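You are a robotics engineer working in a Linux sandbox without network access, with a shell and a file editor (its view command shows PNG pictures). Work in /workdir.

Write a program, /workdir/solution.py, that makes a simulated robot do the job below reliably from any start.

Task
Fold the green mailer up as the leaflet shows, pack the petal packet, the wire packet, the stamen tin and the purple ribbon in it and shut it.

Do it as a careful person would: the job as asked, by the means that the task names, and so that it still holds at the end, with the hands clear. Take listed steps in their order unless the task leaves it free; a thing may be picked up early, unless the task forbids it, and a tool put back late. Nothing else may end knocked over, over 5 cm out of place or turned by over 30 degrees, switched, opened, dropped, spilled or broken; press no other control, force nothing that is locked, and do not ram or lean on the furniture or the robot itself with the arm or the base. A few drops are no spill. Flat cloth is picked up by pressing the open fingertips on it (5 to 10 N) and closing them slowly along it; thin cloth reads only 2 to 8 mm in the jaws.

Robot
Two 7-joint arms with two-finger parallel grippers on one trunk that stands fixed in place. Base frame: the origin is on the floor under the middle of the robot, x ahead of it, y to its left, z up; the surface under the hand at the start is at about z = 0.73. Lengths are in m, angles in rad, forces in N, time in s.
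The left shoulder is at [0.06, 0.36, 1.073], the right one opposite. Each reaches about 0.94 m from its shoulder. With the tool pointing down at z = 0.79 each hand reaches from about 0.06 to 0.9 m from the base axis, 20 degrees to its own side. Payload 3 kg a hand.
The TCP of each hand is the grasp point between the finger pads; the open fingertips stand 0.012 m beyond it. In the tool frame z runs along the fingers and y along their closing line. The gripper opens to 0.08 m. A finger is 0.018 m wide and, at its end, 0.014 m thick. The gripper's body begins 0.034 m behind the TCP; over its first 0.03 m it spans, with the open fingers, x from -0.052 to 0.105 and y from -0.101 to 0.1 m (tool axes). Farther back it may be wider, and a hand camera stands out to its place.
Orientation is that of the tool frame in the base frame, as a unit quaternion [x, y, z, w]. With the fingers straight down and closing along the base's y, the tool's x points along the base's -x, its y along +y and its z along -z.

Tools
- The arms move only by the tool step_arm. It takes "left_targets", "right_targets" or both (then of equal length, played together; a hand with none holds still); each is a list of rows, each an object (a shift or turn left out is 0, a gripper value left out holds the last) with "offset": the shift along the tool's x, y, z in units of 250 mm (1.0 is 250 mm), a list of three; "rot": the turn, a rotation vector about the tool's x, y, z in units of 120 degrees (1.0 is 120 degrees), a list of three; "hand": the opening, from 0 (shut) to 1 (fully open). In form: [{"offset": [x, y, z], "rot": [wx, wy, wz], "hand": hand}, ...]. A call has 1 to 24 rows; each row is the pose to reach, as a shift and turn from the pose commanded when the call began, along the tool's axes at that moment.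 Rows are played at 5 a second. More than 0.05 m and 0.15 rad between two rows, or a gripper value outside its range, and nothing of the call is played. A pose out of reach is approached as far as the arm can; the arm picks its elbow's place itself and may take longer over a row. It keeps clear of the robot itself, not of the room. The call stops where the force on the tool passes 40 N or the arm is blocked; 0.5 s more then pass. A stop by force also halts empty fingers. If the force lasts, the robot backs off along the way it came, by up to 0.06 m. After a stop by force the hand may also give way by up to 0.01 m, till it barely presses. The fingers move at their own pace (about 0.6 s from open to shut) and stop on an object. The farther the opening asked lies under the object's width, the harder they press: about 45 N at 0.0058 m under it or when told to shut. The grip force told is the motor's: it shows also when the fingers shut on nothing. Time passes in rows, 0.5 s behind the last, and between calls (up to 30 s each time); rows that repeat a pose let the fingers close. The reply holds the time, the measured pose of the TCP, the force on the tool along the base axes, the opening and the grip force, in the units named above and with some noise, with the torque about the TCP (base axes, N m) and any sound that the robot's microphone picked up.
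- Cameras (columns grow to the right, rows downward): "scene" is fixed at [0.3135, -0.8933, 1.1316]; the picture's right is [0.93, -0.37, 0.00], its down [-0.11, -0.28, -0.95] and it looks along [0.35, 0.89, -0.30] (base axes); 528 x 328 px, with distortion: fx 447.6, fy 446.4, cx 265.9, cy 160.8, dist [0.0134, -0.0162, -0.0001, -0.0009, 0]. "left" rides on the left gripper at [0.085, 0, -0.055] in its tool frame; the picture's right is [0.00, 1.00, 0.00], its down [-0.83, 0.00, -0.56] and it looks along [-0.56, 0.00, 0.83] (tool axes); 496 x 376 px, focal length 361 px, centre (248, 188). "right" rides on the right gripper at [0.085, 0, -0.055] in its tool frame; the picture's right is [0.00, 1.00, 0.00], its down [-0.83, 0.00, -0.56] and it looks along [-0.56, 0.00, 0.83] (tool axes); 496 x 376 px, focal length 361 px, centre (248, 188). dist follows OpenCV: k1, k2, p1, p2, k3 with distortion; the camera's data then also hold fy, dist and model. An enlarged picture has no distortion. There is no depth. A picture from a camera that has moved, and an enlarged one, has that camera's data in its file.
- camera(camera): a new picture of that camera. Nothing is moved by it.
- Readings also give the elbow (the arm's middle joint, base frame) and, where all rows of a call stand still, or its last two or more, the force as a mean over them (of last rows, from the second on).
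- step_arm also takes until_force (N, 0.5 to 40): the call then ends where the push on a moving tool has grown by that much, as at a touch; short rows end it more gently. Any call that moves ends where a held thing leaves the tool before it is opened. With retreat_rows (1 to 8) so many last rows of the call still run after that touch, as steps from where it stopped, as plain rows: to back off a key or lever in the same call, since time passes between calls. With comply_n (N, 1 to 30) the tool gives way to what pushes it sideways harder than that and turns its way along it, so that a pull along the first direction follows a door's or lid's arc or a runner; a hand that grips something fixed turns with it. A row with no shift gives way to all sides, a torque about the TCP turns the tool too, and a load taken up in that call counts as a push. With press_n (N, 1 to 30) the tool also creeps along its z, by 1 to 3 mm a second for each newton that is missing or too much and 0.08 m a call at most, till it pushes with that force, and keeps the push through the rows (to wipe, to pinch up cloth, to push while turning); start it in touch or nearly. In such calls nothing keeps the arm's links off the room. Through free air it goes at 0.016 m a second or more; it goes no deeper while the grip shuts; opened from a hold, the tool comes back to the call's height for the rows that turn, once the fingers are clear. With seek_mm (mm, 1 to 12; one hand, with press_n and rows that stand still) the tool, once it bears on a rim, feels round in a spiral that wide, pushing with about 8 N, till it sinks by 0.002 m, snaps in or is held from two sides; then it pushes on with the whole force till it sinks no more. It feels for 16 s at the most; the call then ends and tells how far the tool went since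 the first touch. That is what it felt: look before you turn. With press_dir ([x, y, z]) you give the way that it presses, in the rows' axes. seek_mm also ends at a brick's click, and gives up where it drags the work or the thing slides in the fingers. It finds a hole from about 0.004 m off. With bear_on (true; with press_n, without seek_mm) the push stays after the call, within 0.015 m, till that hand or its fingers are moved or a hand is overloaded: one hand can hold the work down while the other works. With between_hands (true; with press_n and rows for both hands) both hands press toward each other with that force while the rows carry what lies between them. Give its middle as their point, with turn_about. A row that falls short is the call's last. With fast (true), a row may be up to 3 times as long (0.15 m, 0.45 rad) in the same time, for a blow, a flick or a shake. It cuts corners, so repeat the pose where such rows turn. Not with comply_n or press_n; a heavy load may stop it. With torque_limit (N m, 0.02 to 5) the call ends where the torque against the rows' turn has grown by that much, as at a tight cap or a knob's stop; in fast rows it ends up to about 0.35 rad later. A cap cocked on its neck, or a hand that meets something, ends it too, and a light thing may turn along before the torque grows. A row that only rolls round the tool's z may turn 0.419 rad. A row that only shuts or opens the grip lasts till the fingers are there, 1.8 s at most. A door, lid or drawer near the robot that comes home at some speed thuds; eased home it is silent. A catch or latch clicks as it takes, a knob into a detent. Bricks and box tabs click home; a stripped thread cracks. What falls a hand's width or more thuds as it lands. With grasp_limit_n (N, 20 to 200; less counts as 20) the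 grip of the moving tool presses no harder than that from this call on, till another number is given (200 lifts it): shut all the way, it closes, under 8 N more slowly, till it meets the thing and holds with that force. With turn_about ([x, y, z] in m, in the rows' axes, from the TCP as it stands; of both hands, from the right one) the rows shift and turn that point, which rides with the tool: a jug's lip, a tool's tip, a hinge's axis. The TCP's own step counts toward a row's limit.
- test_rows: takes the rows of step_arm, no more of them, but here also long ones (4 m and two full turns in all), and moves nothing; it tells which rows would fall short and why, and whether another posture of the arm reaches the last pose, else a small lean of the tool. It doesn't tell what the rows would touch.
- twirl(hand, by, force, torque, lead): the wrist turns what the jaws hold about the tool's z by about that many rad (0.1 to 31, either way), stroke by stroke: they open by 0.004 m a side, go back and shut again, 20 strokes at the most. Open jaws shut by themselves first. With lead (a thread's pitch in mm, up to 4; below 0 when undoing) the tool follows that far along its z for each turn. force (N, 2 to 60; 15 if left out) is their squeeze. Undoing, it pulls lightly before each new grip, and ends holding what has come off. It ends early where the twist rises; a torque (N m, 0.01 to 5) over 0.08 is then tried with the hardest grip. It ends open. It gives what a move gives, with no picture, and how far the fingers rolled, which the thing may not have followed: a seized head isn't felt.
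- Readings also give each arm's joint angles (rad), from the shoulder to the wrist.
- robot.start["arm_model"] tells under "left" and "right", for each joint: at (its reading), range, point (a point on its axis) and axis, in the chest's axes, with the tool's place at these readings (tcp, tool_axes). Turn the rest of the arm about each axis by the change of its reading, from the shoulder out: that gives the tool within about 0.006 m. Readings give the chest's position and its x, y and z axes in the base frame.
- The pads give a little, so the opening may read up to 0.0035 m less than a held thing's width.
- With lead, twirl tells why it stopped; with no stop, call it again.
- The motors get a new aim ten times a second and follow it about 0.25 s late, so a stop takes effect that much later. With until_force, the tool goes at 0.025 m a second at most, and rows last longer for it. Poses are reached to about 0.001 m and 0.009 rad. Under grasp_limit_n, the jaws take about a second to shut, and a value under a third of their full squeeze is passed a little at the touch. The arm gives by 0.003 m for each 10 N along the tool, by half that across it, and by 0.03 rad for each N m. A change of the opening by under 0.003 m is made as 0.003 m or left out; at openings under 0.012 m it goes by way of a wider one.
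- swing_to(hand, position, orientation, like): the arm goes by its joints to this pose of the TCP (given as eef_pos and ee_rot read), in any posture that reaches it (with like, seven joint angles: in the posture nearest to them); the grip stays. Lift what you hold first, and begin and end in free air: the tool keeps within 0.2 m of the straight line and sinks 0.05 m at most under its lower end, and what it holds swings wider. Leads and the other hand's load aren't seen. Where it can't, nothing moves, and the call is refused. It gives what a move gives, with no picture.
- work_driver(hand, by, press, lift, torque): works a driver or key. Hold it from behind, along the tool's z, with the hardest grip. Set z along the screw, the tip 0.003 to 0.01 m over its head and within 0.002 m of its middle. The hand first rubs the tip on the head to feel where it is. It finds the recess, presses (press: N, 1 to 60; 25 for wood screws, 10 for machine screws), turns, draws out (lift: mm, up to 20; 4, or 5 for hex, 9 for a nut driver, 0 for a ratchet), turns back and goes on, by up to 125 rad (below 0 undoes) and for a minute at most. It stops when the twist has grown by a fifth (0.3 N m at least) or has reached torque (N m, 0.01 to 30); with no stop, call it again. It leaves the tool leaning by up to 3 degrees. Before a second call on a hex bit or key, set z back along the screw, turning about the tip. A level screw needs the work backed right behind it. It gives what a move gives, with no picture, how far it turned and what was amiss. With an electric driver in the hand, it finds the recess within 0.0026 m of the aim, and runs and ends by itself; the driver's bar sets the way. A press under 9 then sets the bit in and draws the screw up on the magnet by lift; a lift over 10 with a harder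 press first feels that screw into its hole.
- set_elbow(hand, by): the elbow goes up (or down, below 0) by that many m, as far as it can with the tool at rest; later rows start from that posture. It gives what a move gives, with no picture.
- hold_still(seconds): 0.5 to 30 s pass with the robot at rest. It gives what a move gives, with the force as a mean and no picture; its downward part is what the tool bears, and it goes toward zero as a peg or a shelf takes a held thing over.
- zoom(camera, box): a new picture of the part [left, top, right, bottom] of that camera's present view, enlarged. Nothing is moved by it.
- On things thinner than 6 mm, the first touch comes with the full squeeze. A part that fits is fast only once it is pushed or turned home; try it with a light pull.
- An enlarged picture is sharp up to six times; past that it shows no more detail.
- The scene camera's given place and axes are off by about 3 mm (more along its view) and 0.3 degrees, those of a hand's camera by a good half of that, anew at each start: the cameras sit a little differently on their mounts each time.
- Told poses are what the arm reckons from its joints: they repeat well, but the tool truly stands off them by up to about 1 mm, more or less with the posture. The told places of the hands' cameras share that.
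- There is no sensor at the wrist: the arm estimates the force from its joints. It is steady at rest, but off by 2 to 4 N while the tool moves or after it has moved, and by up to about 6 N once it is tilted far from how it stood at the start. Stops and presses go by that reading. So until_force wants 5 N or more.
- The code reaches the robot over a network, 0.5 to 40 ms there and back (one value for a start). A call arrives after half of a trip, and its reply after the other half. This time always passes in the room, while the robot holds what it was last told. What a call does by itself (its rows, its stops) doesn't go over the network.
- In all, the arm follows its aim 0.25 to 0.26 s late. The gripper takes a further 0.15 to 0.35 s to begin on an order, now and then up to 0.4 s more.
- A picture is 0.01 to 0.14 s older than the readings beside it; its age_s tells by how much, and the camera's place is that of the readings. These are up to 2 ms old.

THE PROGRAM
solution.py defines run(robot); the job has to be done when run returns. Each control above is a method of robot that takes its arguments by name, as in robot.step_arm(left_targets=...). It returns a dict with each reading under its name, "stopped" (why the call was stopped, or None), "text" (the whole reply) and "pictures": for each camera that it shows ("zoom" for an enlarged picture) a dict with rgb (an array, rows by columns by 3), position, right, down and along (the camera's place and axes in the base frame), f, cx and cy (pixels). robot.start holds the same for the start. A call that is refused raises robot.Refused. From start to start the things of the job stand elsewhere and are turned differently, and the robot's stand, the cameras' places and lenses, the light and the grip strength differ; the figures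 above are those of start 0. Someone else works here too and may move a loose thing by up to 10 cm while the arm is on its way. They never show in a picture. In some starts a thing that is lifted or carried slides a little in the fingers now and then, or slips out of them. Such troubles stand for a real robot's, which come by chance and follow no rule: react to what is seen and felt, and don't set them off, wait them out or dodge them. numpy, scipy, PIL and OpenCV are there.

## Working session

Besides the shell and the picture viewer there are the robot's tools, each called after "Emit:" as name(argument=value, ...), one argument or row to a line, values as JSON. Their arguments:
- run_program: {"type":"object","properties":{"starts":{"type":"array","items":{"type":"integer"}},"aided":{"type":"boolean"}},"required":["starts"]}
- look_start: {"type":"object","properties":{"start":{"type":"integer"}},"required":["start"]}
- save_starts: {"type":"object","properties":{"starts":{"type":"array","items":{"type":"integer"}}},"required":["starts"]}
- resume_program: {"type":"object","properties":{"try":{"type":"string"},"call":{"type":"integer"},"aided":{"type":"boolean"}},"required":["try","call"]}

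Start 0 reads:
time_s: 0.0
left_eef_pos: [0.4362, 0.277, 1.0215]
left_ee_rot: [0.0, 1.0, 0.0, 0.0]
left_contact_force: [0.0, 0.0, 0.0]
left_wrist_torque: [0.0, 0.0, 0.0]
left_gripper_width: 0.0799
left_finger_force: 0.1
left_joint angles: [0.099, -0.44, 0.117, 2.655, 0.061, 0.925, 0.169]
left_elbow: [-0.0011, 0.356, 1.394]
right_eef_pos: [0.6376, -0.2553, 1.0189]
right_ee_rot: [-0.001, 1.0, 0.0, 0.0]
right_contact_force: [0.0, 0.0, 0.0]
right_wrist_torque: [0.0, 0.0, 0.0]
right_gripper_width: 0.0799
right_finger_force: 0.1
right_joint angles: [0.096, 0.168, 0.087, 1.993, -0.017, 0.981, 0.19]
right_elbow: [0.1928, -0.34, 1.3709]
chest position: [0.0, 0.0002, 1.073]
chest axes: [[1.0, 0.0004, 0.0], [-0.0004, 1.0, 0.0], [0.0, 0.0, 1.0]]
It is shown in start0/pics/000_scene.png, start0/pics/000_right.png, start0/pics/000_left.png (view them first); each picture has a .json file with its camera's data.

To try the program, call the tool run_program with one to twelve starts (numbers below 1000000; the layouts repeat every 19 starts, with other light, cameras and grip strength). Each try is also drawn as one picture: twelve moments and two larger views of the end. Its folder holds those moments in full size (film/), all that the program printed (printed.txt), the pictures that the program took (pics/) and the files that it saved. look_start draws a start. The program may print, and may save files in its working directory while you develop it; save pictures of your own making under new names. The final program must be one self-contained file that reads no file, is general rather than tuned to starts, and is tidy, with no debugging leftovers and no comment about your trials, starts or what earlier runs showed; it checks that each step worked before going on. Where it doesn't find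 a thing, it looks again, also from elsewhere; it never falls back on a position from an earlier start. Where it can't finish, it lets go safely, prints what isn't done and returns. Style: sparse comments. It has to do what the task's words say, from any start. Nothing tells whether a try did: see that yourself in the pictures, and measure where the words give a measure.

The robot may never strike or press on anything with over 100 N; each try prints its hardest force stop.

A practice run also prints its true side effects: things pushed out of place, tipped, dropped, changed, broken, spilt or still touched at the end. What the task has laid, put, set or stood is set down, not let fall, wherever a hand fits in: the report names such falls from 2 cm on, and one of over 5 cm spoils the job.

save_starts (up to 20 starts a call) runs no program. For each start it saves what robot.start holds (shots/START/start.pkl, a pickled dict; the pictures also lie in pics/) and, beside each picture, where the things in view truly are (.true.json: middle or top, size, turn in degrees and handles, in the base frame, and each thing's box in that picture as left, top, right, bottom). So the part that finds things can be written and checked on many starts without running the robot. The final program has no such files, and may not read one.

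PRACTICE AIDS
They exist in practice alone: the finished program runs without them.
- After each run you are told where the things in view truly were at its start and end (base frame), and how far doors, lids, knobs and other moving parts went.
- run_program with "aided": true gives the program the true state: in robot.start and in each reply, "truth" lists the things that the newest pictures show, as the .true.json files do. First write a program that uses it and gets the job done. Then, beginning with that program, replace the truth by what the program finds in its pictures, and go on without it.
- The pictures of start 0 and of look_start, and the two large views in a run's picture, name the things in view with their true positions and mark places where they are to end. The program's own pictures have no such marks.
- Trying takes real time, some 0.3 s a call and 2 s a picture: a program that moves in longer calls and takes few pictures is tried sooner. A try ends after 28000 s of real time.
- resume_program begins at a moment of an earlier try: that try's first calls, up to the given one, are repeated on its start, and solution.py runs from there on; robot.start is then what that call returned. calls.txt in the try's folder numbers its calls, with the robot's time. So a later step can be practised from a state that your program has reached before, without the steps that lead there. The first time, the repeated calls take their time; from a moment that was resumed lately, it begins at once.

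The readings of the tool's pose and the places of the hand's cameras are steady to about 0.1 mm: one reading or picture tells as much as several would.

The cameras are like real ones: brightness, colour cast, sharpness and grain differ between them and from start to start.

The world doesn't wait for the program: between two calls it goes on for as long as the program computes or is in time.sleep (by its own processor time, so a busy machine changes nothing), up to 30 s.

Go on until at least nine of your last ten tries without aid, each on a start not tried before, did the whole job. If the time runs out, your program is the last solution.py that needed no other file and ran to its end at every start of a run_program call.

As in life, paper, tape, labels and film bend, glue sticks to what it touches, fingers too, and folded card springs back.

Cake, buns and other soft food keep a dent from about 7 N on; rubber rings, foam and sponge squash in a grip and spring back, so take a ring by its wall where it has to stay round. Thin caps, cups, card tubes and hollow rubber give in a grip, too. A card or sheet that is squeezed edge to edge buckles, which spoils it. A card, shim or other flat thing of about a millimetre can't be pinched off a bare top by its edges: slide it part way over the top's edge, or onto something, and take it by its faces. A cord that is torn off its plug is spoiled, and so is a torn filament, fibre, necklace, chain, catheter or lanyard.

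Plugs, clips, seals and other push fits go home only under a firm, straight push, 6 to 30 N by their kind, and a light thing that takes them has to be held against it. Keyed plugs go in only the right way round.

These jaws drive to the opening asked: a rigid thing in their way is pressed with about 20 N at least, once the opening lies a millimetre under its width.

```bash
cd /workdir; ls -laR . | head -50; for f in start0/pics/*.json; do echo $f; cat $f; echo; done; nproc; free -g; python3 -c "import cv2, numpy, scipy; print(cv2.__version__, numpy.__version__, scipy.__version__)"
```

```text
.:
total 16
drwxr-xr-x  4 agent agent 4096 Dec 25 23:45 .
drwxr-xr-x 22 root  root  4096 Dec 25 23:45 ..
drwxr-xr-x  2 agent agent 4096 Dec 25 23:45 pics
drwxr-xr-x  3 agent agent 4096 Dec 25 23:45 start0

./pics:
total 8
drwxr-xr-x 2 agent agent 4096 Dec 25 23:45 .
drwxr-xr-x 4 agent agent 4096 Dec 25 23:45 ..

./start0:
total 12
drwxr-xr-x 3 agent agent 4096 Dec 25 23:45 .
drwxr-xr-x 4 agent agent 4096 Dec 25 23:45 ..
drwxr-xr-x 2 agent agent 4096 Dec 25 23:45 pics

./start0/pics:
total 692
drwxr-xr-x 2 agent agent   4096 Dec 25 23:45 .
drwxr-xr-x 3 agent agent   4096 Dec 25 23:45 ..
-rw-r--r-- 1 agent agent    192 Jan  1  1970 000_left.json
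-rw-r--r-- 1 agent agent 223057 Jan  1  1970 000_left.png
-rw-r--r-- 1 agent agent    195 Jan  1  1970 000_right.json
-rw-r--r-- 1 agent agent 214706 Jan  1  1970 000_right.png
-rw-r--r-- 1 agent agent    279 Jan  1  1970 000_scene.json
-rw-r--r-- 1 agent agent 243093 Jan  1  1970 000_scene.png
start0/pics/000_left.json
{"position": [0.351, 0.2771, 1.076], "right": [-0.002, 1.0, 0.0008], "down": [0.8264, 0.0012, 0.5631], "along": [0.5631, 0.0018, -0.8264], "f": 360.7, "cx": 248.0, "cy": 188.0, "age_s": 0.054}
start0/pics/000_right.json
{"position": [0.5535, -0.2551, 1.0739], "right": [-0.003, 1.0, 0.0005], "down": [0.8266, 0.0023, 0.5628], "along": [0.5628, 0.0021, -0.8266], "f": 360.7, "cx": 248.0, "cy": 188.0, "age_s": 0.048}
start0/pics/000_scene.json
{"position": [0.3135, -0.8933, 1.1316], "right": [0.9302, -0.3671, 0.0], "down": [-0.1114, -0.2823, -0.9528], "along": [0.3498, 0.8863, -0.3035], "f": 447.6, "cx": 265.9, "cy": 160.8, "fy": 446.4, "dist": [0.0134, -0.0162, -0.0001, -0.0009, 0], "model": "radial", "age_s": 0.027}
2
               total        used        free      shared  buff/cache   available
Mem:               3           0           3           0           0           3
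Swap:              0           0           0
4.12.0 2.3.5 1.16.1
```

View /workdir/start0/pics/000_scene.png

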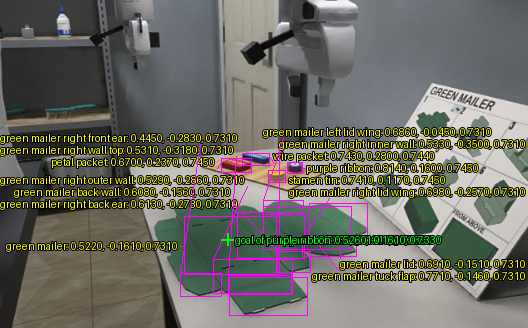

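View /workdir/start0/pics/000_right.png

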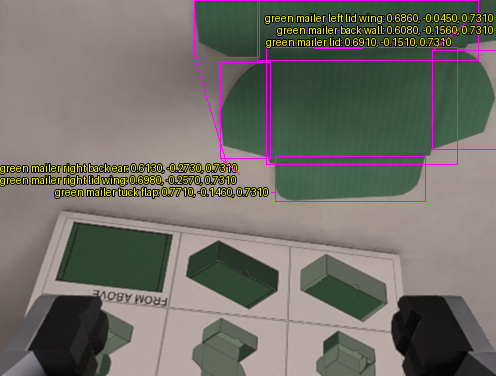

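View /workdir/start0/pics/000_left.png

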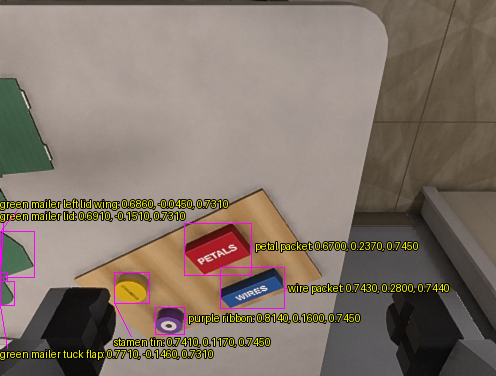

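Emit:
save_starts(
  starts=[0,1,2,3,4,5,6,7,8,9,10,11,12,13,14,15,16,17,18],
)

```text
shots/0: start.pkl, pics/000_scene.true.json, pics/000_right.true.json, pics/000_left.true.json
shots/1: start.pkl, pics/000_scene.true.json, pics/000_right.true.json, pics/000_left.true.json
shots/2: start.pkl, pics/000_scene.true.json, pics/000_right.true.json, pics/000_left.true.json
shots/3: start.pkl, pics/000_scene.true.json, pics/000_right.true.json, pics/000_left.true.json
shots/4: start.pkl, pics/000_scene.true.json, pics/000_right.true.json, pics/000_left.true.json
shots/5: start.pkl, pics/000_scene.true.json, pics/000_right.true.json, pics/000_left.true.json
shots/6: start.pkl, pics/000_scene.true.json, pics/000_right.true.json, pics/000_left.true.json
shots/7: start.pkl, pics/000_scene.true.json, pics/000_right.true.json, pics/000_left.true.json
shots/8: start.pkl, pics/000_scene.true.json, pics/000_right.true.json, pics/000_left.true.json
shots/9: start.pkl, pics/000_scene.true.json, pics/000_right.true.json, pics/000_left.true.json
shots/10: start.pkl, pics/000_scene.true.json, pics/000_right.true.json, pics/000_left.true.json
shots/11: start.pkl, pics/000_scene.true.json, pics/000_right.true.json, pics/000_left.true.json
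shots/12: start.pkl, pics/000_scene.true.json, pics/000_right.true.json, pics/000_left.true.json
shots/13: start.pkl, pics/000_scene.true.json, pics/000_right.true.json, pics/000_left.true.json
shots/14: start.pkl, pics/000_scene.true.json, pics/000_right.true.json, pics/000_left.true.json
shots/15: start.pkl, pics/000_scene.true.json, pics/000_right.true.json, pics/000_left.true.json
shots/16: start.pkl, pics/000_scene.true.json, pics/000_right.true.json, pics/000_left.true.json
shots/17: start.pkl, pics/000_scene.true.json, pics/000_right.true.json, pics/000_left.true.json
shots/18: start.pkl, pics/000_scene.true.json, pics/000_right.true.json, pics/000_left.true.json
```

```bash
cd /workdir; ls shots/0 shots/0/pics; cat shots/0/pics/000_scene.true.json; echo; python3 -c "
import pickle
d=pickle.load(open('shots/0/start.pkl','rb'))
for k,v in d.items():
    if k=='pictures':
        for c,p in v.items(): print(c,{a:(b if a!='rgb' else b.shape) for a,b in p.items()})
    else: print(k,v)
"
```

```text
shots/0:
pics
start.pkl

shots/0/pics:
000_left.json
000_left.png
000_left.true.json
000_right.json
000_right.png
000_right.true.json
000_scene.json
000_scene.png
000_scene.true.json
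{"time_s": 0.0, "things": [{"name": "green mailer", "centre": [0.522, -0.161, 0.731], "size": [0.191, 0.113, 0.003], "yaw": -87.0, "tilt": 0, "foot_top_z": [0.73, 0.733], "box": [184, 216, 276, 274]}, {"name": "petal packet", "centre": [0.67, 0.237, 0.745], "size": [0.07, 0.045, 0.018], "yaw": 120.0, "tilt": 0, "foot_top_z": [0.736, 0.754], "box": [221, 158, 251, 172]}, {"name": "green mailer inside", "top": [0.526, -0.161, 0.733], "size": [0.147, 0.086], "yaw": -87.0}, {"name": "wire packet", "centre": [0.743, 0.28, 0.744], "size": [0.085, 0.026, 0.017], "yaw": 120.0, "tilt": 0, "foot_top_z": [0.736, 0.753], "box": [242, 153, 269, 165]}, {"name": "stamen tin", "centre": [0.741, 0.117, 0.745], "size": [0.043, 0.043, 0.018], "yaw": 30.0, "tilt": 0, "foot_top_z": [0.736, 0.754], "box": [268, 170, 285, 182]}, {"name": "purple ribbon", "centre": [0.814, 0.16, 0.745], "size": [0.04, 0.038, 0.018], "yaw": -150.0, "tilt": 0, "foot_top_z": [0.736, 0.754], "box": [287, 162, 302, 173]}, {"name": "green mailer right back ear", "centre": [0.613, -0.273, 0.731], "handles": [[0.61, -0.293, 0.731]], "moves": "turns", "axis": [-1.0, -0.06, 0.0], "pivot": [0.614, -0.248, 0.731], "now": 0.0, "shut_open": [90.0, 0.0], "box": [277, 251, 310, 272]}, {"name": "green mailer right lid wing", "centre": [0.698, -0.257, 0.731], "handles": [[0.711, -0.276, 0.731]], "moves": "turns", "axis": [-1.0, -0.06, 0.0], "pivot": [0.695, -0.236, 0.731], "now": 0.0, "shut_open": [90.0, 0.0], "box": [302, 238, 356, 256]}, {"name": "green mailer back wall", "centre": [0.608, -0.156, 0.731], "moves": "turns", "axis": [0.06, -1.0, 0.0], "pivot": [0.578, -0.158, 0.731], "now": -0.0, "shut_open": [90.0, 0.0], "box": [237, 212, 304, 258]}, {"name": "green mailer right outer wall", "centre": [0.529, -0.286, 0.731], "moves":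 "turns", "axis": [-1.0, -0.06, 0.0], "pivot": [0.528, -0.257, 0.731], "now": -0.0, "shut_open": [90.0, 0.0], "box": [213, 259, 292, 293]}, {"name": "green mailer lid", "centre": [0.691, -0.151, 0.731], "moves": "turns", "axis": [0.06, -1.0, 0.0], "pivot": [0.636, -0.154, 0.731], "now": -0.0, "shut_open": [90.0, 0.0], "box": [263, 206, 351, 249]}, {"name": "green mailer right wall top", "centre": [0.531, -0.318, 0.731], "moves": "turns", "axis": [-1.0, -0.06, 0.0], "pivot": [0.531, -0.315, 0.731], "now": 0.0, "shut_open": [90.0, 0.0], "box": [228, 275, 291, 294]}, {"name": "green mailer right inner wall", "centre": [0.533, -0.35, 0.731], "handles": [[0.535, -0.371, 0.731]], "moves": "turns", "axis": [-1.0, -0.06, 0.0], "pivot": [0.532, -0.321, 0.731], "now": 0.0, "shut_open": [90.0, 0.0], "box": [229, 277, 307, 315]}, {"name": "green mailer tuck flap", "centre": [0.771, -0.146, 0.731], "handles": [[0.789, -0.145, 0.731]], "moves": "turns", "axis": [0.06, -1.0, 0.0], "pivot": [0.746, -0.148, 0.731], "now": -0.0, "shut_open": [90.0, 0.0], "box": [309, 203, 367, 236]}, {"name": "green mailer right front ear", "centre": [0.445, -0.283, 0.731], "handles": [[0.45, -0.303, 0.731]], "moves": "turns", "axis": [-1.0, -0.06, 0.0], "pivot": [0.441, -0.258, 0.731], "now": -0.0, "shut_open": [90.0, 0.0], "box": [180, 273, 221, 296]}, {"name": "green mailer left lid wing", "centre": [0.686, -0.045, 0.731], "handles": [[0.696, -0.025, 0.731]], "moves": "turns", "axis": [1.0, 0.06, 0.0], "pivot": [0.685, -0.067, 0.731], "now": 0.0, "shut_open": [90.0, 0.0], "box": [263, 200, 303, 214]}]}
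stopped None
text time_s: 0.0
left_eef_pos: [0.4362, 0.277, 1.0215]
left_ee_rot: [0.0, 1.0, 0.0, 0.0]
left_contact_force: [0.0, 0.0, 0.0]
left_wrist_torque: [0.0, 0.0, 0.0]
left_gripper_width: 0.0799
left_finger_force: 0.1
left_joint angles: [0.099, -0.44, 0.117, 2.655, 0.061, 0.925, 0.169]
left_elbow: [-0.0011, 0.356, 1.394]
right_eef_pos: [0.6376, -0.2553, 1.0189]
right_ee_rot: [-0.001, 1.0, 0.0, 0.0]
right_contact_force: [0.0, 0.0, 0.0]
right_wrist_torque: [0.0, 0.0, 0.0]
right_gripper_width: 0.0799
right_finger_force: 0.1
right_joint angles: [0.096, 0.168, 0.087, 1.993, -0.017, 0.981, 0.19]
right_elbow: [0.1928, -0.34, 1.3709]
chest position: [0.0, 0.0002, 1.073]
chest axes: [[1.0, 0.0004, 0.0], [-0.0004, 1.0, 0.0], [0.0, 0.0, 1.0]]
time_s 0.0
left_eef_pos [0.4362, 0.277, 1.0215]
left_ee_rot [0.0, 1.0, 0.0, 0.0]
left_contact_force [0.0, 0.0, 0.0]
left_wrist_torque [0.0, 0.0, 0.0]
left_gripper_width 0.0799
left_finger_force 0.1
left_joint angles [0.099, -0.44, 0.117, 2.655, 0.061, 0.925, 0.169]
left_elbow [-0.0011, 0.356, 1.394]
right_eef_pos [0.6376, -0.2553, 1.0189]
right_ee_rot [-0.001, 1.0, 0.0, 0.0]
right_contact_force [0.0, 0.0, 0.0]
right_wrist_torque [0.0, 0.0, 0.0]
right_gripper_width 0.0799
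right_finger_force 0.1
right_joint angles [0.096, 0.168, 0.087, 1.993, -0.017, 0.981, 0.19]
right_elbow [0.1928, -0.34, 1.3709]
chest position [0.0, 0.0002, 1.073]
chest axes [[1.0, 0.0004, 0.0], [-0.0004, 1.0, 0.0], [0.0, 0.0, 1.0]]
scene {'position': array([ 0.3135, -0.8933,  1.1316]), 'right': array([ 0.9302, -0.3671,  0.    ]), 'down': array([-0.1114, -0.2823, -0.9528]), 'along': array([ 0.3498,  0.8863, -0.3035]), 'f': 447.6, 'cx': 265.9, 'cy': 160.8, 'fy': 446.4, 'dist': array([ 0.0134, -0.0162, -0.0001, -0.0009,  0.    ]), 'model': 'radial', 'age_s': 0.027, 'rgb': (328, 528, 3)}
right {'position': array([ 0.5535, -0.2551,  1.0739]), 'right': array([-3.e-03,  1.e+00,  5.e-04]), 'down': array([0.8266, 0.0023, 0.5628]), 'along': array([ 0.5628,  0.0021, -0.8266]), 'f': 360.7, 'cx': 248.0, 'cy': 188.0, 'age_s': 0.048, 'rgb': (376, 496, 3)}
left {'position': array([0.351 , 0.2771, 1.076 ]), 'right': array([-2.e-03,  1.e+00,  8.e-04]), 'down': array([0.8264, 0.0012, 0.5631]), 'along': array([ 0.5631,  0.0018, -0.8264]), 'f': 360.7, 'cx': 248.0, 'cy': 188.0, 'age_s': 0.054, 'rgb': (376, 496, 3)}
arm_model {'left': {'at': [0.10001, -0.4393, 0.11746, 2.6543, 0.06178, 0.92415, 0.16947], 'range': [[-2.86234, 2.86234], [-1.72788, 1.72788], [-2.86234, 2.86234], [0.10472, 3.03687], [-2.86234, 2.86234], [-0.57596, 3.12414], [-3.64774, 2.07694]], 'point': [[0.06, 0.36, 0.0], [0.06, 0.36, 0.0], [-0.0737, 0.3734, 0.286], [-0.0009, 0.3564, 0.3208], [0.3494, 0.2915, 0.1554], [0.3494, 0.2915, 0.1554], [0.4362, 0.2767, 0.0485]], 'axis': [[0.0, 0.0, -1.0], [0.0998, 0.995, 0.0], [0.4232, -0.0425, -0.905], [0.2047, 0.9776, 0.0499], [-0.7872, 0.1342, 0.6019], [0.1684, 0.9857, 0.0006], [-0.0008, -0.0005, 1.0]], 'slides': [False, False, False, False, False, False, False], 'tcp': [0.4363, 0.2768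, -0.0515], 'tool_axes': [[-1.0, -0.0002, -0.0008], [-0.0002, 1.0, 0.0005], [0.0008, 0.0005, -1.0]]}, 'right': {'at': [0.09547, 0.1679, 0.08709, 1.99317, -0.01745, 0.98105, 0.19024], 'range': [[-2.86234, 2.86234], [-1.72788, 1.72788], [-2.86234, 2.86234], [0.10472, 3.03687], [-2.86234, 2.86234], [-0.57596, 3.12414], [-3.64774, 2.07694]], 'point': [[0.06, -0.36, 0.0], [0.06, -0.36, 0.0], [0.1126, -0.355, 0.3116], [0.1925, -0.3401, 0.2978], [0.5512, -0.2722, 0.1529], [0.5512, -0.2722, 0.1529], [0.6376, -0.2555, 0.0459]], 'axis': [[0.0, 0.0, 1.0], [-0.0952, 0.9955, 0.0], [0.1663, 0.0159, 0.9859], [-0.1803, 0.9835, 0.0145], [0.816, 0.1578, -0.556], [-0.1899, 0.9818, 0.0], [0.0002, 0.0001, -1.0]], 'slides': [False, False, False, False, False, False, False], 'tcp': [0.6376, -0.2555, -0.0541], 'tool_axes': [[-1.0, -0.0008, -0.0002], [-0.0008, 1.0, 0.0001], [0.0002, 0.0001, -1.0]]}}
```

```bash
cd /workdir; cat > /tmp/ov.py <<'E'
import json,pickle,numpy as np,cv2
for s in range(19):
    T={}
    for c in ['scene','left','right']:
        for t in json.load(open(f'shots/{s}/pics/000_{c}.true.json'))['things']: T[t['name']]=t
    d=pickle.load(open(f'shots/{s}/start.pkl','rb'))
    print(s, 'L',d['left_eef_pos'],'R',d['right_eef_pos'],'scene',d['pictures']['scene']['position'])
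    for n,t in T.items():
        if 'mailer ' in n and 'inside' not in n: continue
        print('   ',n,t.get('centre',t.get('top')),t.get('size'),t.get('yaw'))
ims=[cv2.imread(f'shots/{s}/pics/000_scene.png') for s in range(19)]
ims=[cv2.resize(i,(528,328)) for i in ims]+[np.zeros((328,528,3),np.uint8)]
cv2.imwrite('/tmp/sc.png',np.vstack([np.hstack(ims[i*4:i*4+4]) for i in range(5)]))
E
python3 /tmp/ov.py
```

```text
0 L [0.4362, 0.277, 1.0215] R [0.6376, -0.2553, 1.0189] scene [ 0.3135 -0.8933  1.1316]
    green mailer [0.522, -0.161, 0.731] [0.191, 0.113, 0.003] -87.0
    petal packet [0.67, 0.237, 0.745] [0.07, 0.045, 0.018] 120.0
    green mailer inside [0.526, -0.161, 0.733] [0.147, 0.086] -87.0
    wire packet [0.743, 0.28, 0.744] [0.085, 0.026, 0.017] 120.0
    stamen tin [0.741, 0.117, 0.745] [0.043, 0.043, 0.018] 30.0
    purple ribbon [0.814, 0.16, 0.745] [0.04, 0.038, 0.018] -150.0
1 L [0.5365, 0.2887, 1.0014] R [0.5612, -0.1637, 0.9769] scene [ 0.1517 -0.7884  1.2144]
    green mailer [0.545, -0.167, 0.731] [0.191, 0.113, 0.003] -71.0
    petal packet [0.514, 0.221, 0.745] [0.07, 0.045, 0.018] 114.0
    green mailer inside [0.549, -0.166, 0.733] [0.147, 0.086] -71.0
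    wire packet [0.592, 0.255, 0.744] [0.085, 0.026, 0.017] 114.0
    stamen tin [0.571, 0.093, 0.745] [0.043, 0.043, 0.018] 24.0
    purple ribbon [0.649, 0.127, 0.745] [0.04, 0.038, 0.018] -156.0
2 L [0.5525, 0.2687, 1.0556] R [0.5106, -0.1581, 1.0557] scene [ 0.2268 -1.2284  1.1861]
    green mailer [0.447, -0.167, 0.731] [0.191, 0.113, 0.003] -120.0
    petal packet [0.627, 0.223, 0.745] [0.07, 0.045, 0.018] -23.0
    green mailer inside [0.451, -0.169, 0.733] [0.147, 0.086] -120.0
    wire packet [0.594, 0.145, 0.744] [0.085, 0.026, 0.017] -23.0
    stamen tin [0.498, 0.278, 0.745] [0.043, 0.043, 0.018] -113.0
    purple ribbon [0.465, 0.199, 0.745] [0.04, 0.038, 0.018] 67.0
    parts board [0.557, 0.21, 0.733] [0.17, 0.3, 0.006] -113.0
3 L [0.5747, 0.28, 1.0615] R [0.5778, -0.2572, 0.993] scene [0.4121 0.792  1.0913]
    green mailer [0.59, -0.29, 0.731] [0.191, 0.113, 0.003] -105.0
    petal packet [0.742, 0.116, 0.745] [0.07, 0.045, 0.018] -96.0
    green mailer inside [0.594, -0.291, 0.733] [0.147, 0.086] -105.0
    wire packet [0.657, 0.125, 0.744] [0.085, 0.026, 0.017] -96.0
    stamen tin [0.755, 0.256, 0.745] [0.043, 0.043, 0.018] 174.0
    purple ribbon [0.671, 0.264, 0.745] [0.04, 0.038, 0.018] -6.0
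4 L [0.4618, 0.2863, 1.0344] R [0.658, -0.1716, 0.9988] scene [0.2396 0.9029 1.0711]
    green mailer [0.555, -0.101, 0.731] [0.191, 0.113, 0.003] -98.0
    petal packet [0.691, 0.232, 0.745] [0.07, 0.045, 0.018] -139.0
    green mailer inside [0.559, -0.101, 0.733] [0.147, 0.086] -98.0
    wire packet [0.636, 0.297, 0.744] [0.085, 0.026, 0.017] -139.0
    stamen tin [0.797, 0.324, 0.745] [0.043, 0.043, 0.018] 131.0
    purple ribbon [0.742, 0.388, 0.745] [0.04, 0.038, 0.018] -49.0
5 L [0.4975, 0.3852, 1.0449] R [0.6243, -0.1911, 0.9757] scene [0.064  0.8024 1.2331]
    green mailer [0.388, -0.149, 0.731] [0.191, 0.113, 0.003] -107.0
    petal packet [0.581, 0.179, 0.745] [0.07, 0.045, 0.018] -94.0
    green mailer inside [0.392, -0.15, 0.733] [0.147, 0.086] -107.0
    wire packet [0.496, 0.185, 0.744] [0.085, 0.026, 0.017] -94.0
    stamen tin [0.59, 0.319, 0.745] [0.043, 0.043, 0.018] 176.0
    purple ribbon [0.505, 0.324, 0.745] [0.04, 0.038, 0.018] -4.0
    leaflet [0.795, -0.075, 0.863] [0.42, 0.193, 0.265] -80.0
    parts board [0.545, 0.241, 0.733] [0.17, 0.3, 0.006] 176.0
6 L [0.5246, 0.3392, 1.0173] R [0.4059, -0.0621, 1.07] scene [0.1471 1.2266 1.2542]
    green mailer [0.364, -0.179, 0.731] [0.191, 0.113, 0.003] -81.0
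    petal packet [0.659, 0.26, 0.745] [0.07, 0.045, 0.018] -79.0
    green mailer inside [0.368, -0.178, 0.733] [0.147, 0.086] -81.0
    wire packet [0.576, 0.243, 0.744] [0.085, 0.026, 0.017] -79.0
    stamen tin [0.631, 0.398, 0.745] [0.043, 0.043, 0.018] -169.0
    purple ribbon [0.548, 0.381, 0.745] [0.04, 0.038, 0.018] 11.0
    parts board [0.608, 0.311, 0.733] [0.17, 0.3, 0.006] -169.0
7 L [0.594, 0.2351, 0.9937] R [0.4759, -0.2217, 0.9745] scene [ 0.4091 -0.8992  1.2515]
    green mailer [0.493, -0.231, 0.731] [0.191, 0.113, 0.003] -109.0
    petal packet [0.599, 0.18, 0.745] [0.07, 0.045, 0.018] 164.0
    green mailer inside [0.497, -0.232, 0.733] [0.147, 0.086] -109.0
    wire packet [0.623, 0.262, 0.744] [0.085, 0.026, 0.017] 164.0
    stamen tin [0.734, 0.141, 0.745] [0.043, 0.043, 0.018] 74.0
    purple ribbon [0.757, 0.223, 0.745] [0.04, 0.038, 0.018] -106.0
    parts board [0.668, 0.202, 0.733] [0.17, 0.3, 0.006] 74.0
8 L [0.4704, 0.2809, 1.0235] R [0.5723, -0.182, 0.9932] scene [0.1298 0.7118 1.1054]
    green mailer [0.517, -0.173, 0.731] [0.191, 0.113, 0.003] -104.0
    petal packet [0.739, 0.25, 0.745] [0.07, 0.045, 0.018] -11.0
    green mailer inside [0.521, -0.174, 0.733] [0.147, 0.086] -104.0
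    wire packet [0.723, 0.167, 0.744] [0.085, 0.026, 0.017] -11.0
    stamen tin [0.601, 0.276, 0.745] [0.043, 0.043, 0.018] -101.0
    purple ribbon [0.586, 0.193, 0.745] [0.04, 0.038, 0.018] 79.0
9 L [0.5714, 0.2306, 1.0538] R [0.5631, -0.2157, 1.0173] scene [0.1254 1.0491 1.374 ]
    green mailer [0.544, -0.238, 0.731] [0.191, 0.113, 0.003] -83.0
    petal packet [0.519, 0.257, 0.745] [0.07, 0.045, 0.018] 108.0
    green mailer inside [0.548, -0.237, 0.733] [0.147, 0.086] -83.0
    wire packet [0.6, 0.283, 0.744] [0.085, 0.026, 0.017] 108.0
    stamen tin [0.561, 0.123, 0.745] [0.043, 0.043, 0.018] 18.0
    purple ribbon [0.642, 0.149, 0.745] [0.04, 0.038, 0.018] -162.0
    parts board [0.575, 0.212, 0.733] [0.17, 0.3, 0.006] 18.0
10 L [0.5187, 0.1599, 0.9785] R [0.513, -0.3101, 1.0081] scene [0.3471 0.6697 1.2268]
    green mailer [0.482, -0.216, 0.731] [0.191, 0.113, 0.003] -56.0
    petal packet [0.577, 0.074, 0.745] [0.07, 0.045, 0.018] 171.0
    green mailer inside [0.485, -0.214, 0.733] [0.147, 0.086] -56.0
    wire packet [0.59, 0.158, 0.744] [0.085, 0.026, 0.017] 171.0
    stamen tin [0.716, 0.052, 0.745] [0.043, 0.043, 0.018] 81.0
    purple ribbon [0.729, 0.136, 0.745] [0.04, 0.038, 0.018] -99.0
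    parts board [0.643, 0.104, 0.733] [0.17, 0.3, 0.006] 81.0
11 L [0.5547, 0.2646, 1.03] R [0.5729, -0.2214, 0.9796] scene [0.0426 0.691  1.1334]
    green mailer [0.581, -0.259, 0.731] [0.191, 0.113, 0.003] -125.0
    petal packet [0.578, 0.128, 0.745] [0.07, 0.045, 0.018] -105.0
    green mailer inside [0.584, -0.261, 0.733] [0.147, 0.086] -125.0
    wire packet [0.496, 0.149, 0.744] [0.085, 0.026, 0.017] -105.0
    stamen tin [0.613, 0.263, 0.745] [0.043, 0.043, 0.018] 165.0
    purple ribbon [0.531, 0.285, 0.745] [0.04, 0.038, 0.018] -15.0
    parts board [0.554, 0.196, 0.733] [0.17, 0.3, 0.006] 165.0
12 L [0.6014, 0.2938, 1.022] R [0.5256, -0.2306, 1.0524] scene [ 0.0662 -1.2164  1.229 ]
    green mailer [0.411, -0.261, 0.731] [0.191, 0.113, 0.003] -109.0
    petal packet [0.644, 0.086, 0.745] [0.07, 0.045, 0.018] -94.0
    green mailer inside [0.415, -0.262, 0.733] [0.147, 0.086] -109.0
    wire packet [0.559, 0.092, 0.744] [0.085, 0.026, 0.017] -94.0
    stamen tin [0.653, 0.226, 0.745] [0.043, 0.043, 0.018] 176.0
    purple ribbon [0.568, 0.231, 0.745] [0.04, 0.038, 0.018] -4.0
    parts board [0.608, 0.149, 0.733] [0.17, 0.3, 0.006] 176.0
13 L [0.4493, 0.282, 0.9734] R [0.4057, -0.0604, 1.0579] scene [ 0.3895 -0.736   1.1635]
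    green mailer [0.42, -0.12, 0.731] [0.191, 0.113, 0.003] -90.0
    petal packet [0.396, 0.345, 0.745] [0.07, 0.045, 0.018] 83.0
    green mailer inside [0.424, -0.12, 0.733] [0.147, 0.086] -90.0
    wire packet [0.481, 0.335, 0.744] [0.085, 0.026, 0.017] 83.0
    stamen tin [0.38, 0.206, 0.745] [0.043, 0.043, 0.018] -7.0
    purple ribbon [0.464, 0.196, 0.745] [0.04, 0.038, 0.018] 173.0
    parts board [0.429, 0.281, 0.733] [0.17, 0.3, 0.006] -7.0
14 L [0.5157, 0.257, 0.9974] R [0.5908, -0.1941, 0.9653] scene [ 0.2822 -1.0122  1.0881]
    green mailer [0.395, -0.201, 0.731] [0.191, 0.113, 0.003] -75.0
    petal packet [0.615, 0.079, 0.745] [0.07, 0.045, 0.018] -162.0
    green mailer inside [0.399, -0.2, 0.733] [0.147, 0.086] -75.0
    wire packet [0.589, 0.16, 0.744] [0.085, 0.026, 0.017] -162.0
    stamen tin [0.748, 0.122, 0.745] [0.043, 0.043, 0.018] 108.0
    purple ribbon [0.722, 0.203, 0.745] [0.04, 0.038, 0.018] -72.0
    parts board [0.66, 0.136, 0.733] [0.17, 0.3, 0.006] 108.0
15 L [0.5497, 0.3066, 0.9848] R [0.6281, -0.2537, 0.9804] scene [ 0.1871 -1.1123  1.3764]
    green mailer [0.496, -0.225, 0.731] [0.191, 0.113, 0.003] -74.0
    petal packet [0.674, 0.201, 0.745] [0.07, 0.045, 0.018] -16.0
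    green mailer inside [0.5, -0.224, 0.733] [0.147, 0.086] -74.0
    wire packet [0.65, 0.119, 0.744] [0.085, 0.026, 0.017] -16.0
    stamen tin [0.539, 0.24, 0.745] [0.043, 0.043, 0.018] -106.0
    purple ribbon [0.516, 0.158, 0.745] [0.04, 0.038, 0.018] 74.0
    parts board [0.605, 0.179, 0.733] [0.17, 0.3, 0.006] -106.0
16 L [0.6344, 0.2033, 1.0339] R [0.5014, -0.1558, 1.0184] scene [ 0.0318 -1.1478  1.3146]
    green mailer [0.536, -0.187, 0.731] [0.191, 0.113, 0.003] -86.0
    petal packet [0.84, 0.08, 0.745] [0.07, 0.045, 0.018] -87.0
    green mailer inside [0.54, -0.187, 0.733] [0.147, 0.086] -86.0
    wire packet [0.755, 0.075, 0.744] [0.085, 0.026, 0.017] -87.0
    stamen tin [0.833, 0.22, 0.745] [0.043, 0.043, 0.018] -177.0
    purple ribbon [0.748, 0.215, 0.745] [0.04, 0.038, 0.018] 3.0
17 L [0.5076, 0.2255, 1.0295] R [0.6146, -0.2344, 0.969] scene [ 0.3058 -0.8429  1.2043]
    green mailer [0.511, -0.173, 0.731] [0.191, 0.113, 0.003] -108.0
    petal packet [0.616, 0.2, 0.745] [0.07, 0.045, 0.018] 162.0
    green mailer inside [0.515, -0.174, 0.733] [0.147, 0.086] -108.0
    wire packet [0.643, 0.28, 0.744] [0.085, 0.026, 0.017] 162.0
    stamen tin [0.749, 0.156, 0.745] [0.043, 0.043, 0.018] 72.0
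    purple ribbon [0.775, 0.236, 0.745] [0.04, 0.038, 0.018] -108.0
18 L [0.5219, 0.2473, 1.0353] R [0.5033, -0.1735, 1.0271] scene [ 0.2771 -0.8096  1.2388]
    green mailer [0.428, -0.243, 0.731] [0.191, 0.113, 0.003] -65.0
    petal packet [0.606, 0.288, 0.745] [0.07, 0.045, 0.018] 66.0
    green mailer inside [0.432, -0.241, 0.733] [0.147, 0.086] -65.0
    wire packet [0.684, 0.253, 0.744] [0.085, 0.026, 0.017] 66.0
    stamen tin [0.549, 0.161, 0.745] [0.043, 0.043, 0.018] -24.0
    purple ribbon [0.626, 0.126, 0.745] [0.04, 0.038, 0.018] 156.0
    parts board [0.618, 0.217, 0.733] [0.17, 0.3, 0.006] -24.0
```

View /tmp/sc.png

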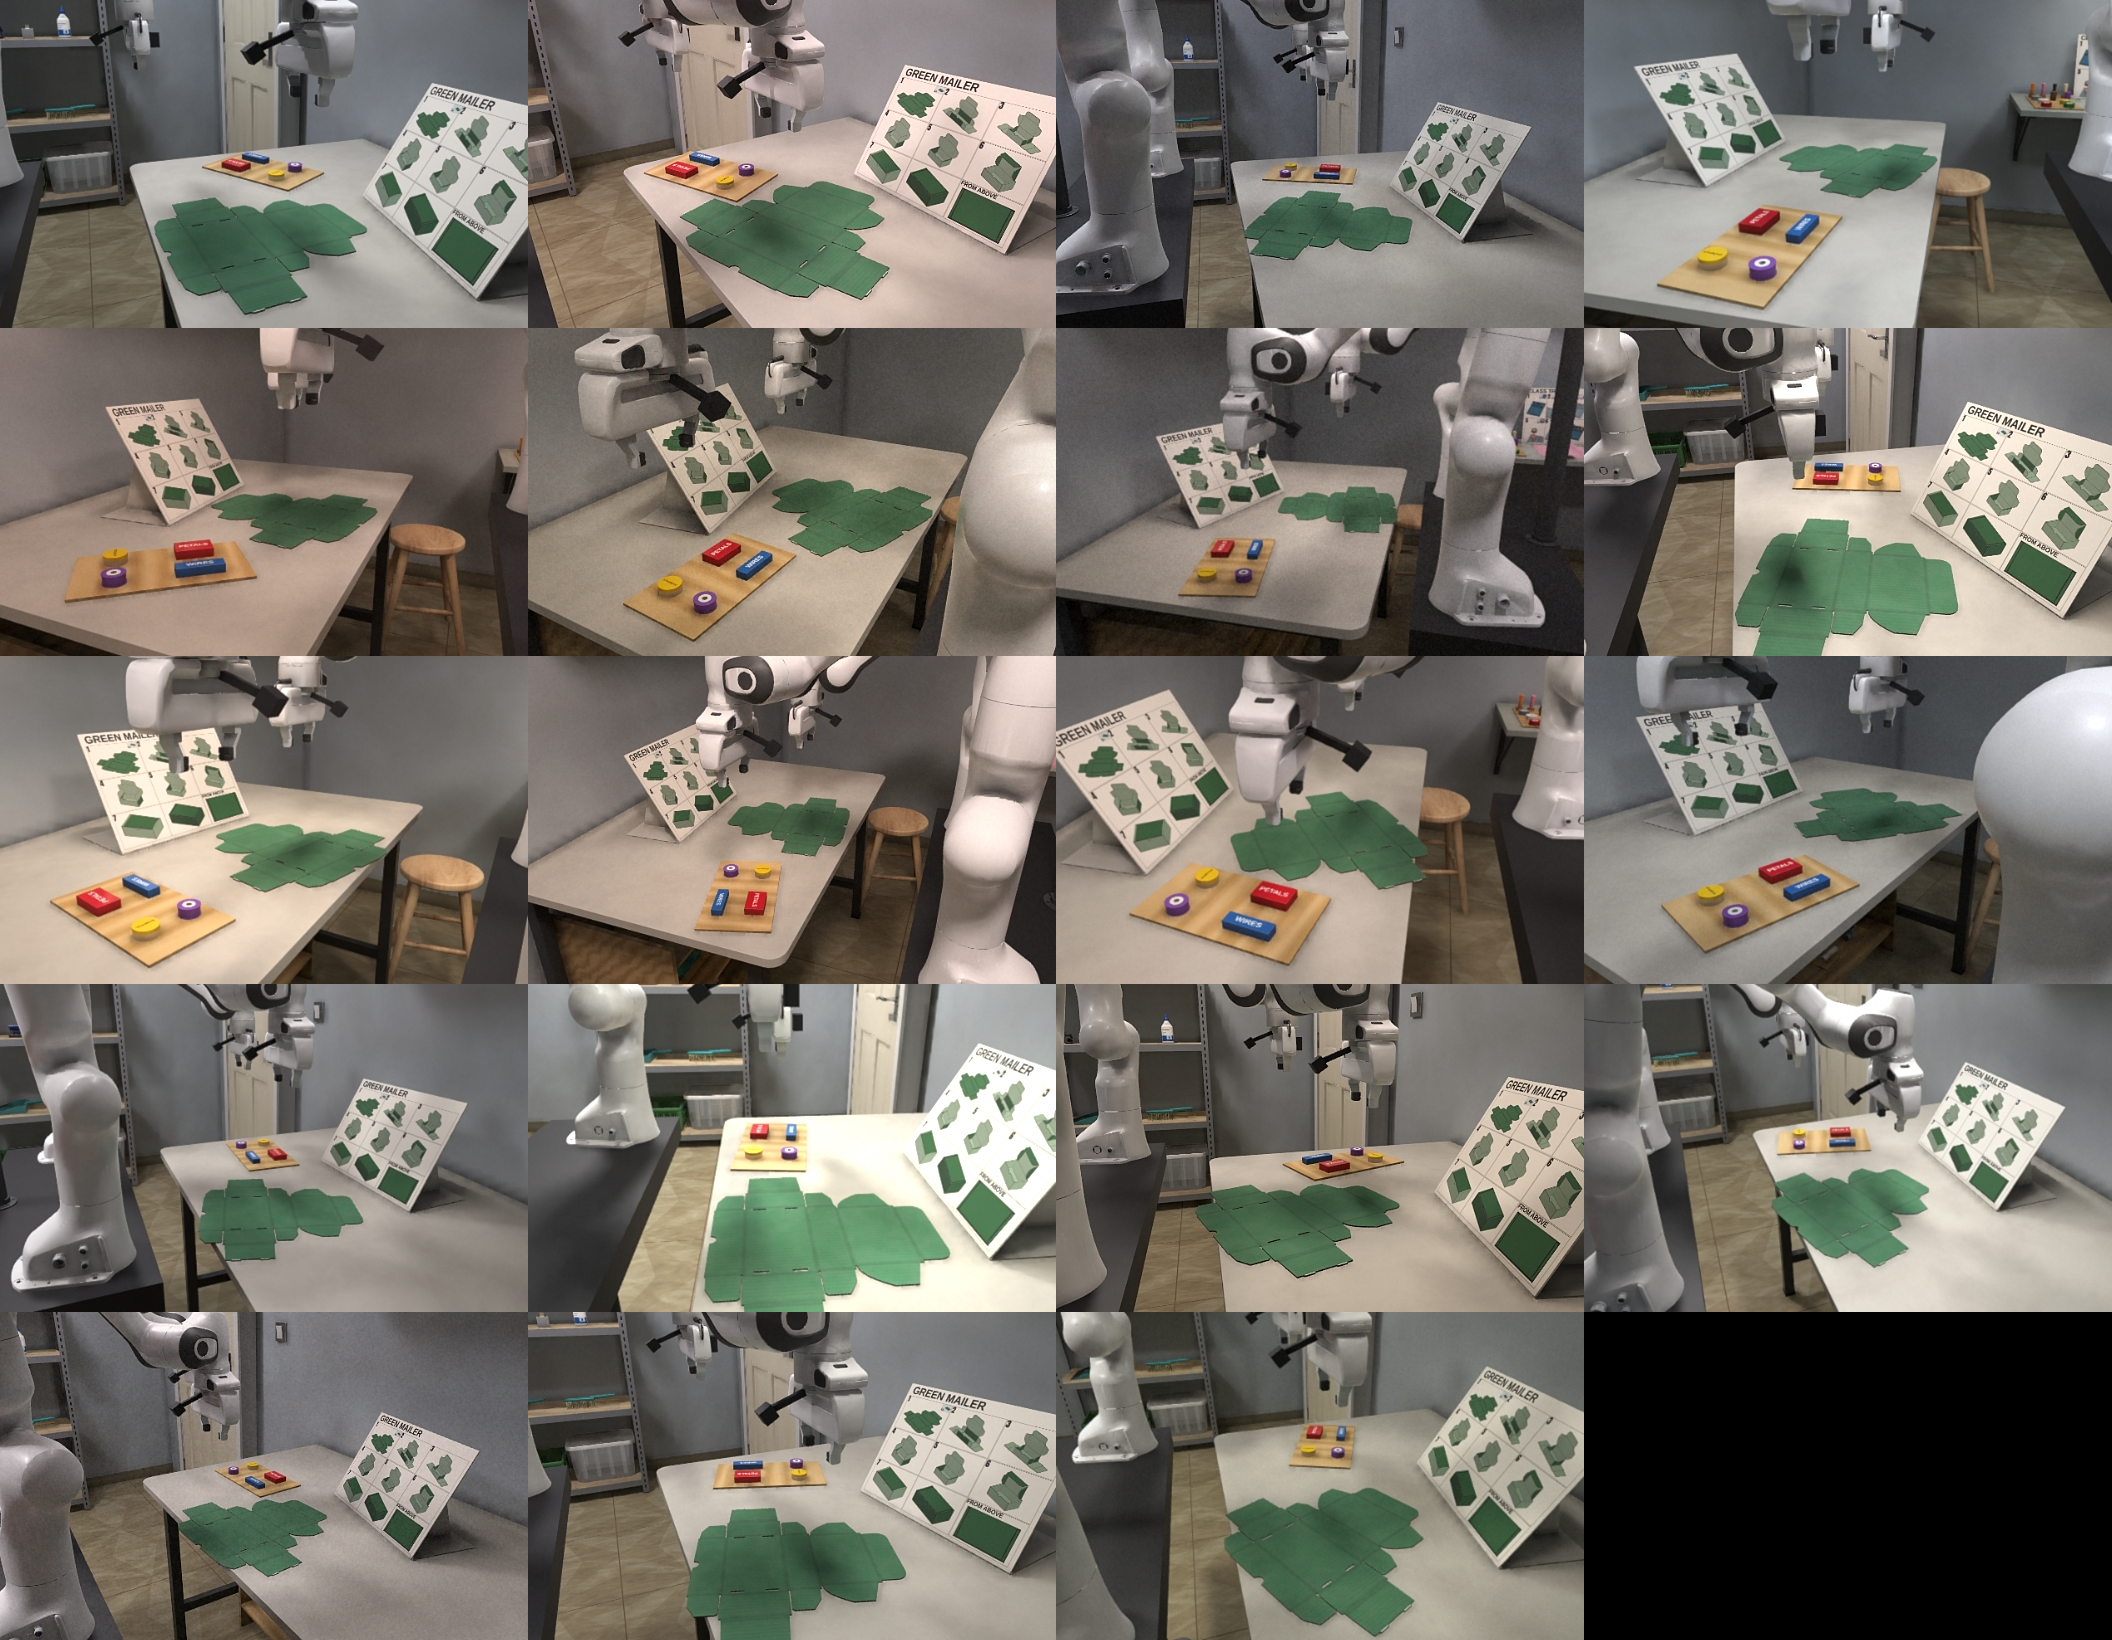

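```bash
cd /workdir; mkdir -p dev; cat > solution.py <<'E'
import numpy as np, cv2, pickle, json
from scipy.spatial.transform import Rotation as Rot
def Rz(a): return Rot.from_euler('z',a).as_matrix()
def Ry(a): return Rot.from_euler('y',a).as_matrix()
DOWN=np.diag([-1.,1,-1])
def run(robot):
    st=robot.start
    print(json.dumps(st.get('truth')))
    P={}
    P['leaf']=robot.zoom(camera='scene',box=[330,60,528,260])['pictures']['zoom']
    def sw(h,p,R):
        r=robot.swing_to(hand=h,position=list(map(float,p)),orientation=list(map(float,Rot.from_matrix(R).as_quat())))
        print(r['text']); return r
    R=Ry(np.radians(34))@DOWN
    sw('left',[0.45,0.35,1.05],DOWN)
    r=sw('right',[0.56,-0.167,1.12],R)
    r=robot.camera(camera='right'); P['top']=r['pictures']['right']; print(json.dumps(r.get('truth')))
    for i,b in enumerate([[0,0,248,188],[248,0,496,188],[0,150,248,338],[248,150,496,338]]):
        P['z%d'%i]=robot.zoom(camera='right',box=b)['pictures']['zoom']
    pickle.dump(P,open('p.pkl','wb'))
E
```

```text
(no output)
```

Emit:
run_program(
  starts=[1],
  aided=true,
)

```text
start 1: the program ran to its end; ended at 4 s after 8 calls; force stops 0; side effects: none; picture: runs/002_start1/film.png
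truly, at the start (base frame, m): green mailer middle [0.545, -0.167, 0.731], turned -71.0 degrees; petal packet middle [0.514, 0.221, 0.745], turned 114.0 degrees; green mailer inside top [0.549, -0.166, 0.733], turned -71.0 degrees; wire packet middle [0.592, 0.255, 0.744], turned 114.0 degrees; stamen tin middle [0.571, 0.093, 0.745], turned 24.0 degrees; purple ribbon middle [0.649, 0.127, 0.745], turned -156.0 degrees; green mailer back wall middle [0.626, -0.14, 0.731], turned to -0.0 degrees (shut 90.0, open 0.0); green mailer front wall middle [0.464, -0.194, 0.731], turned to 0.0 degrees (shut 90.0, open 0.0); green mailer right outer wall middle [0.585, -0.286, 0.731], turned to -0.0 degrees (shut 90.0, open 0.0); green mailer left outer wall middle [0.506, -0.049, 0.731], turned to -0.0 degrees (shut 90.0, open 0.0); green mailer right back ear middle [0.662, -0.252, 0.731], turned to 0.0 degrees (shut 90.0, open 0.0); green mailer left back ear middle [0.588, -0.029, 0.731], turned to 0.0 degrees (shut 90.0, open 0.0); green mailer lid middle [0.706, -0.114, 0.731], turned to -0.0 degrees (shut 90.0, open 0.0); green mailer right front ear middle [0.503, -0.305, 0.731], turned to -0.0 degrees (shut 90.0, open 0.0); green mailer left front ear middle [0.428, -0.083, 0.731], turned to -0.0 degrees (shut 90.0, open 0.0); green mailer right wall top middle [0.595, -0.317, 0.731], turned to 0.0 degrees (shut 90.0, open 0.0)
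truly, at the end (base frame, m): green mailer middle [0.545, -0.167, 0.731], turned -71.0 degrees; petal packet middle [0.514, 0.221, 0.745], turned 114.0 degrees; green mailer inside top [0.549, -0.166, 0.733], turned -71.0 degrees; wire packet middle [0.592, 0.255, 0.744], turned 114.0 degrees; stamen tin middle [0.571, 0.093, 0.745], turned 24.0 degrees; purple ribbon middle [0.649, 0.127, 0.745], turned -156.0 degrees; parts board middle [0.575, 0.182, 0.733], turned 24.0 degrees; green mailer back wall middle [0.626, -0.14, 0.731], turned to -0.0 degrees (shut 90.0, open 0.0); green mailer front wall middle [0.464, -0.194, 0.731], turned to 0.0 degrees (shut 90.0, open 0.0); green mailer right outer wall middle [0.585, -0.286, 0.731], turned to -0.0 degrees (shut 90.0, open 0.0); green mailer left outer wall middle [0.506, -0.049, 0.731], turned to -0.0 degrees (shut 90.0, open 0.0); green mailer right back ear middle [0.662, -0.252, 0.731], turned to 0.0 degrees (shut 90.0, open 0.0); green mailer left back ear middle [0.588, -0.029, 0.731], turned to 0.0 degrees (shut 90.0, open 0.0); green mailer right front ear middle [0.503, -0.305, 0.731], turned to -0.0 degrees (shut 90.0, open 0.0); green mailer right wall top middle [0.595, -0.317, 0.731], turned to 0.0 degrees (shut 90.0, open 0.0); green mailer lid middle [0.706, -0.114, 0.731], turned to -0.0 degrees (shut 90.0, open 0.0)
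truly, parts that move: green mailer back wall turns from 90 (shut) to 0 (open) degrees: -0 at the start, -0 to -0 on the way, -0 at the end; green mailer front wall turns from 90 (shut) to 0 (open) degrees: 0 at the start, 0 to 0 on the way, 0 at the end; green mailer right outer wall turns from 90 (shut) to 0 (open) degrees: -0 at the start, -0 to -0 on the way, -0 at the end; green mailer left outer wall turns from 90 (shut) to 0 (open) degrees: -0 at the start, -0 to -0 on the way, -0 at the end; green mailer right back ear turns from 90 (shut) to 0 (open) degrees: 0 at the start, 0 to 0 on the way, 0 at the end; green mailer left back ear turns from 90 (shut) to 0 (open) degrees: 0 at the start, 0 to 0 on the way, 0 at the end; green mailer lid turns from 90 (shut) to 0 (open) degrees: -0 at the start, -0 to -0 on the way, -0 at the end; green mailer right front ear turns from 90 (shut) to 0 (open) degrees: -0 at the start, -0 to -0 on the way, -0 at the end
"name": "green mailer inside", "top": [0.549, -0.166, 0.733], "size": [0.147, 0.086], "yaw": -71.0}, {"name": "wire packet", "centre": [0.592, 0.255, 0.744], "size": [0.085, 0.026, 0.017], "yaw": 114.0, "tilt": 0, "foot_top_z": [0.736, 0.753]}, {"name": "stamen tin", "centre": [0.571, 0.093, 0.745], "size": [0.043, 0.043, 0.018], "yaw": 24.0, "tilt": 0, "foot_top_z": [0.736, 0.754]}, {"name": "purple ribbon", "centre": [0.649, 0.127, 0.745], "size": [0.04, 0.038, 0.018], "yaw": -156.0, "tilt": 0, "foot_top_z": [0.736, 0.754]}, {"name": "parts board", "centre": [0.575, 0.182, 0.733], "size": [0.17, 0.3, 0.006], "yaw": 24.0, "tilt": 0, "foot_top_z": [0.73, 0.736]}, {"name": "green mailer back wall", "centre": [0.626, -0.14, 0.731], "moves": "turns", "axis": [0.32, -0.95, 0.0], "pivot": [0.599, -0.149, 0.731], "now":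 -0.0, "shut_open": [90.0, 0.0]}, {"name": "green mailer front wall", "centre": [0.464, -0.194, 0.731], "moves": "turns", "axis": [-0.32, 0.95, 0.0], "pivot": [0.492, -0.185, 0.731], "now": 0.0, "shut_open": [90.0, 0.0]}, {"name": "green mailer right outer wall", "centre": [0.585, -0.286, 0.731], "moves": "turns", "axis": [-0.95, -0.32, 0.0], "pivot": [0.576, -0.258, 0.731], "now": -0.0, "shut_open": [90.0, 0.0]}, {"name": "green mailer left outer wall", "centre": [0.506, -0.049, 0.731], "moves": "turns", "axis": [0.95, 0.32, 0.0], "pivot": [0.515, -0.077, 0.731], "now": -0.0, "shut_open": [90.0, 0.0]}, {"name": "green mailer right back ear", "centre": [0.662, -0.252, 0.731], "handles": [[0.665, -0.272, 0.731]], "moves": "turns", "axis": [-0.95, -0.32, 0.0], "pivot": [0.656, -0.228, 0.731], "now": 0.0, "shut_open": [90.0, 0.0]}, {"name": "green mailer left back ear", "centre": [0.588, -0.029, 0.731], "handles": [[0.578, -0.012, 0.731]], "moves": "turns", "axis": [0.95, 0.32, 0.0], "pivot": [0.598, -0.052, 0.731], "now": 0.0, "shut_open": [90.0, 0.0]}, {"name": "green mailer right front ear", "centre": [0.503, -0.305, 0.731], "handles": [[0.513, -0.323, 0.731]], "moves": "turns", "axis": [-0.95, -0.32, 0.0], "pivot": [0.493, -0.282, 0.731], "now": -0.0, "shut_open": [90.0, 0.0]}, {"name": "green mailer right wall top", "centre": [0.595, -0.317, 0.731], "moves": "turns", "axis": [-0.95, -0.32, 0.0], "pivot": [0.594, -0.313, 0.731], "now": 0.0, "shut_open": [90.0, 0.0]}, {"name": "green mailer lid", "centre": [0.706, -0.114, 0.731], "moves": "turns", "axis": [0.32, -0.95, 0.0], "pivot": [0.654, -0.131, 0.731], "now": -0.0, "shut_open": [90.0, 0.0]}]
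```

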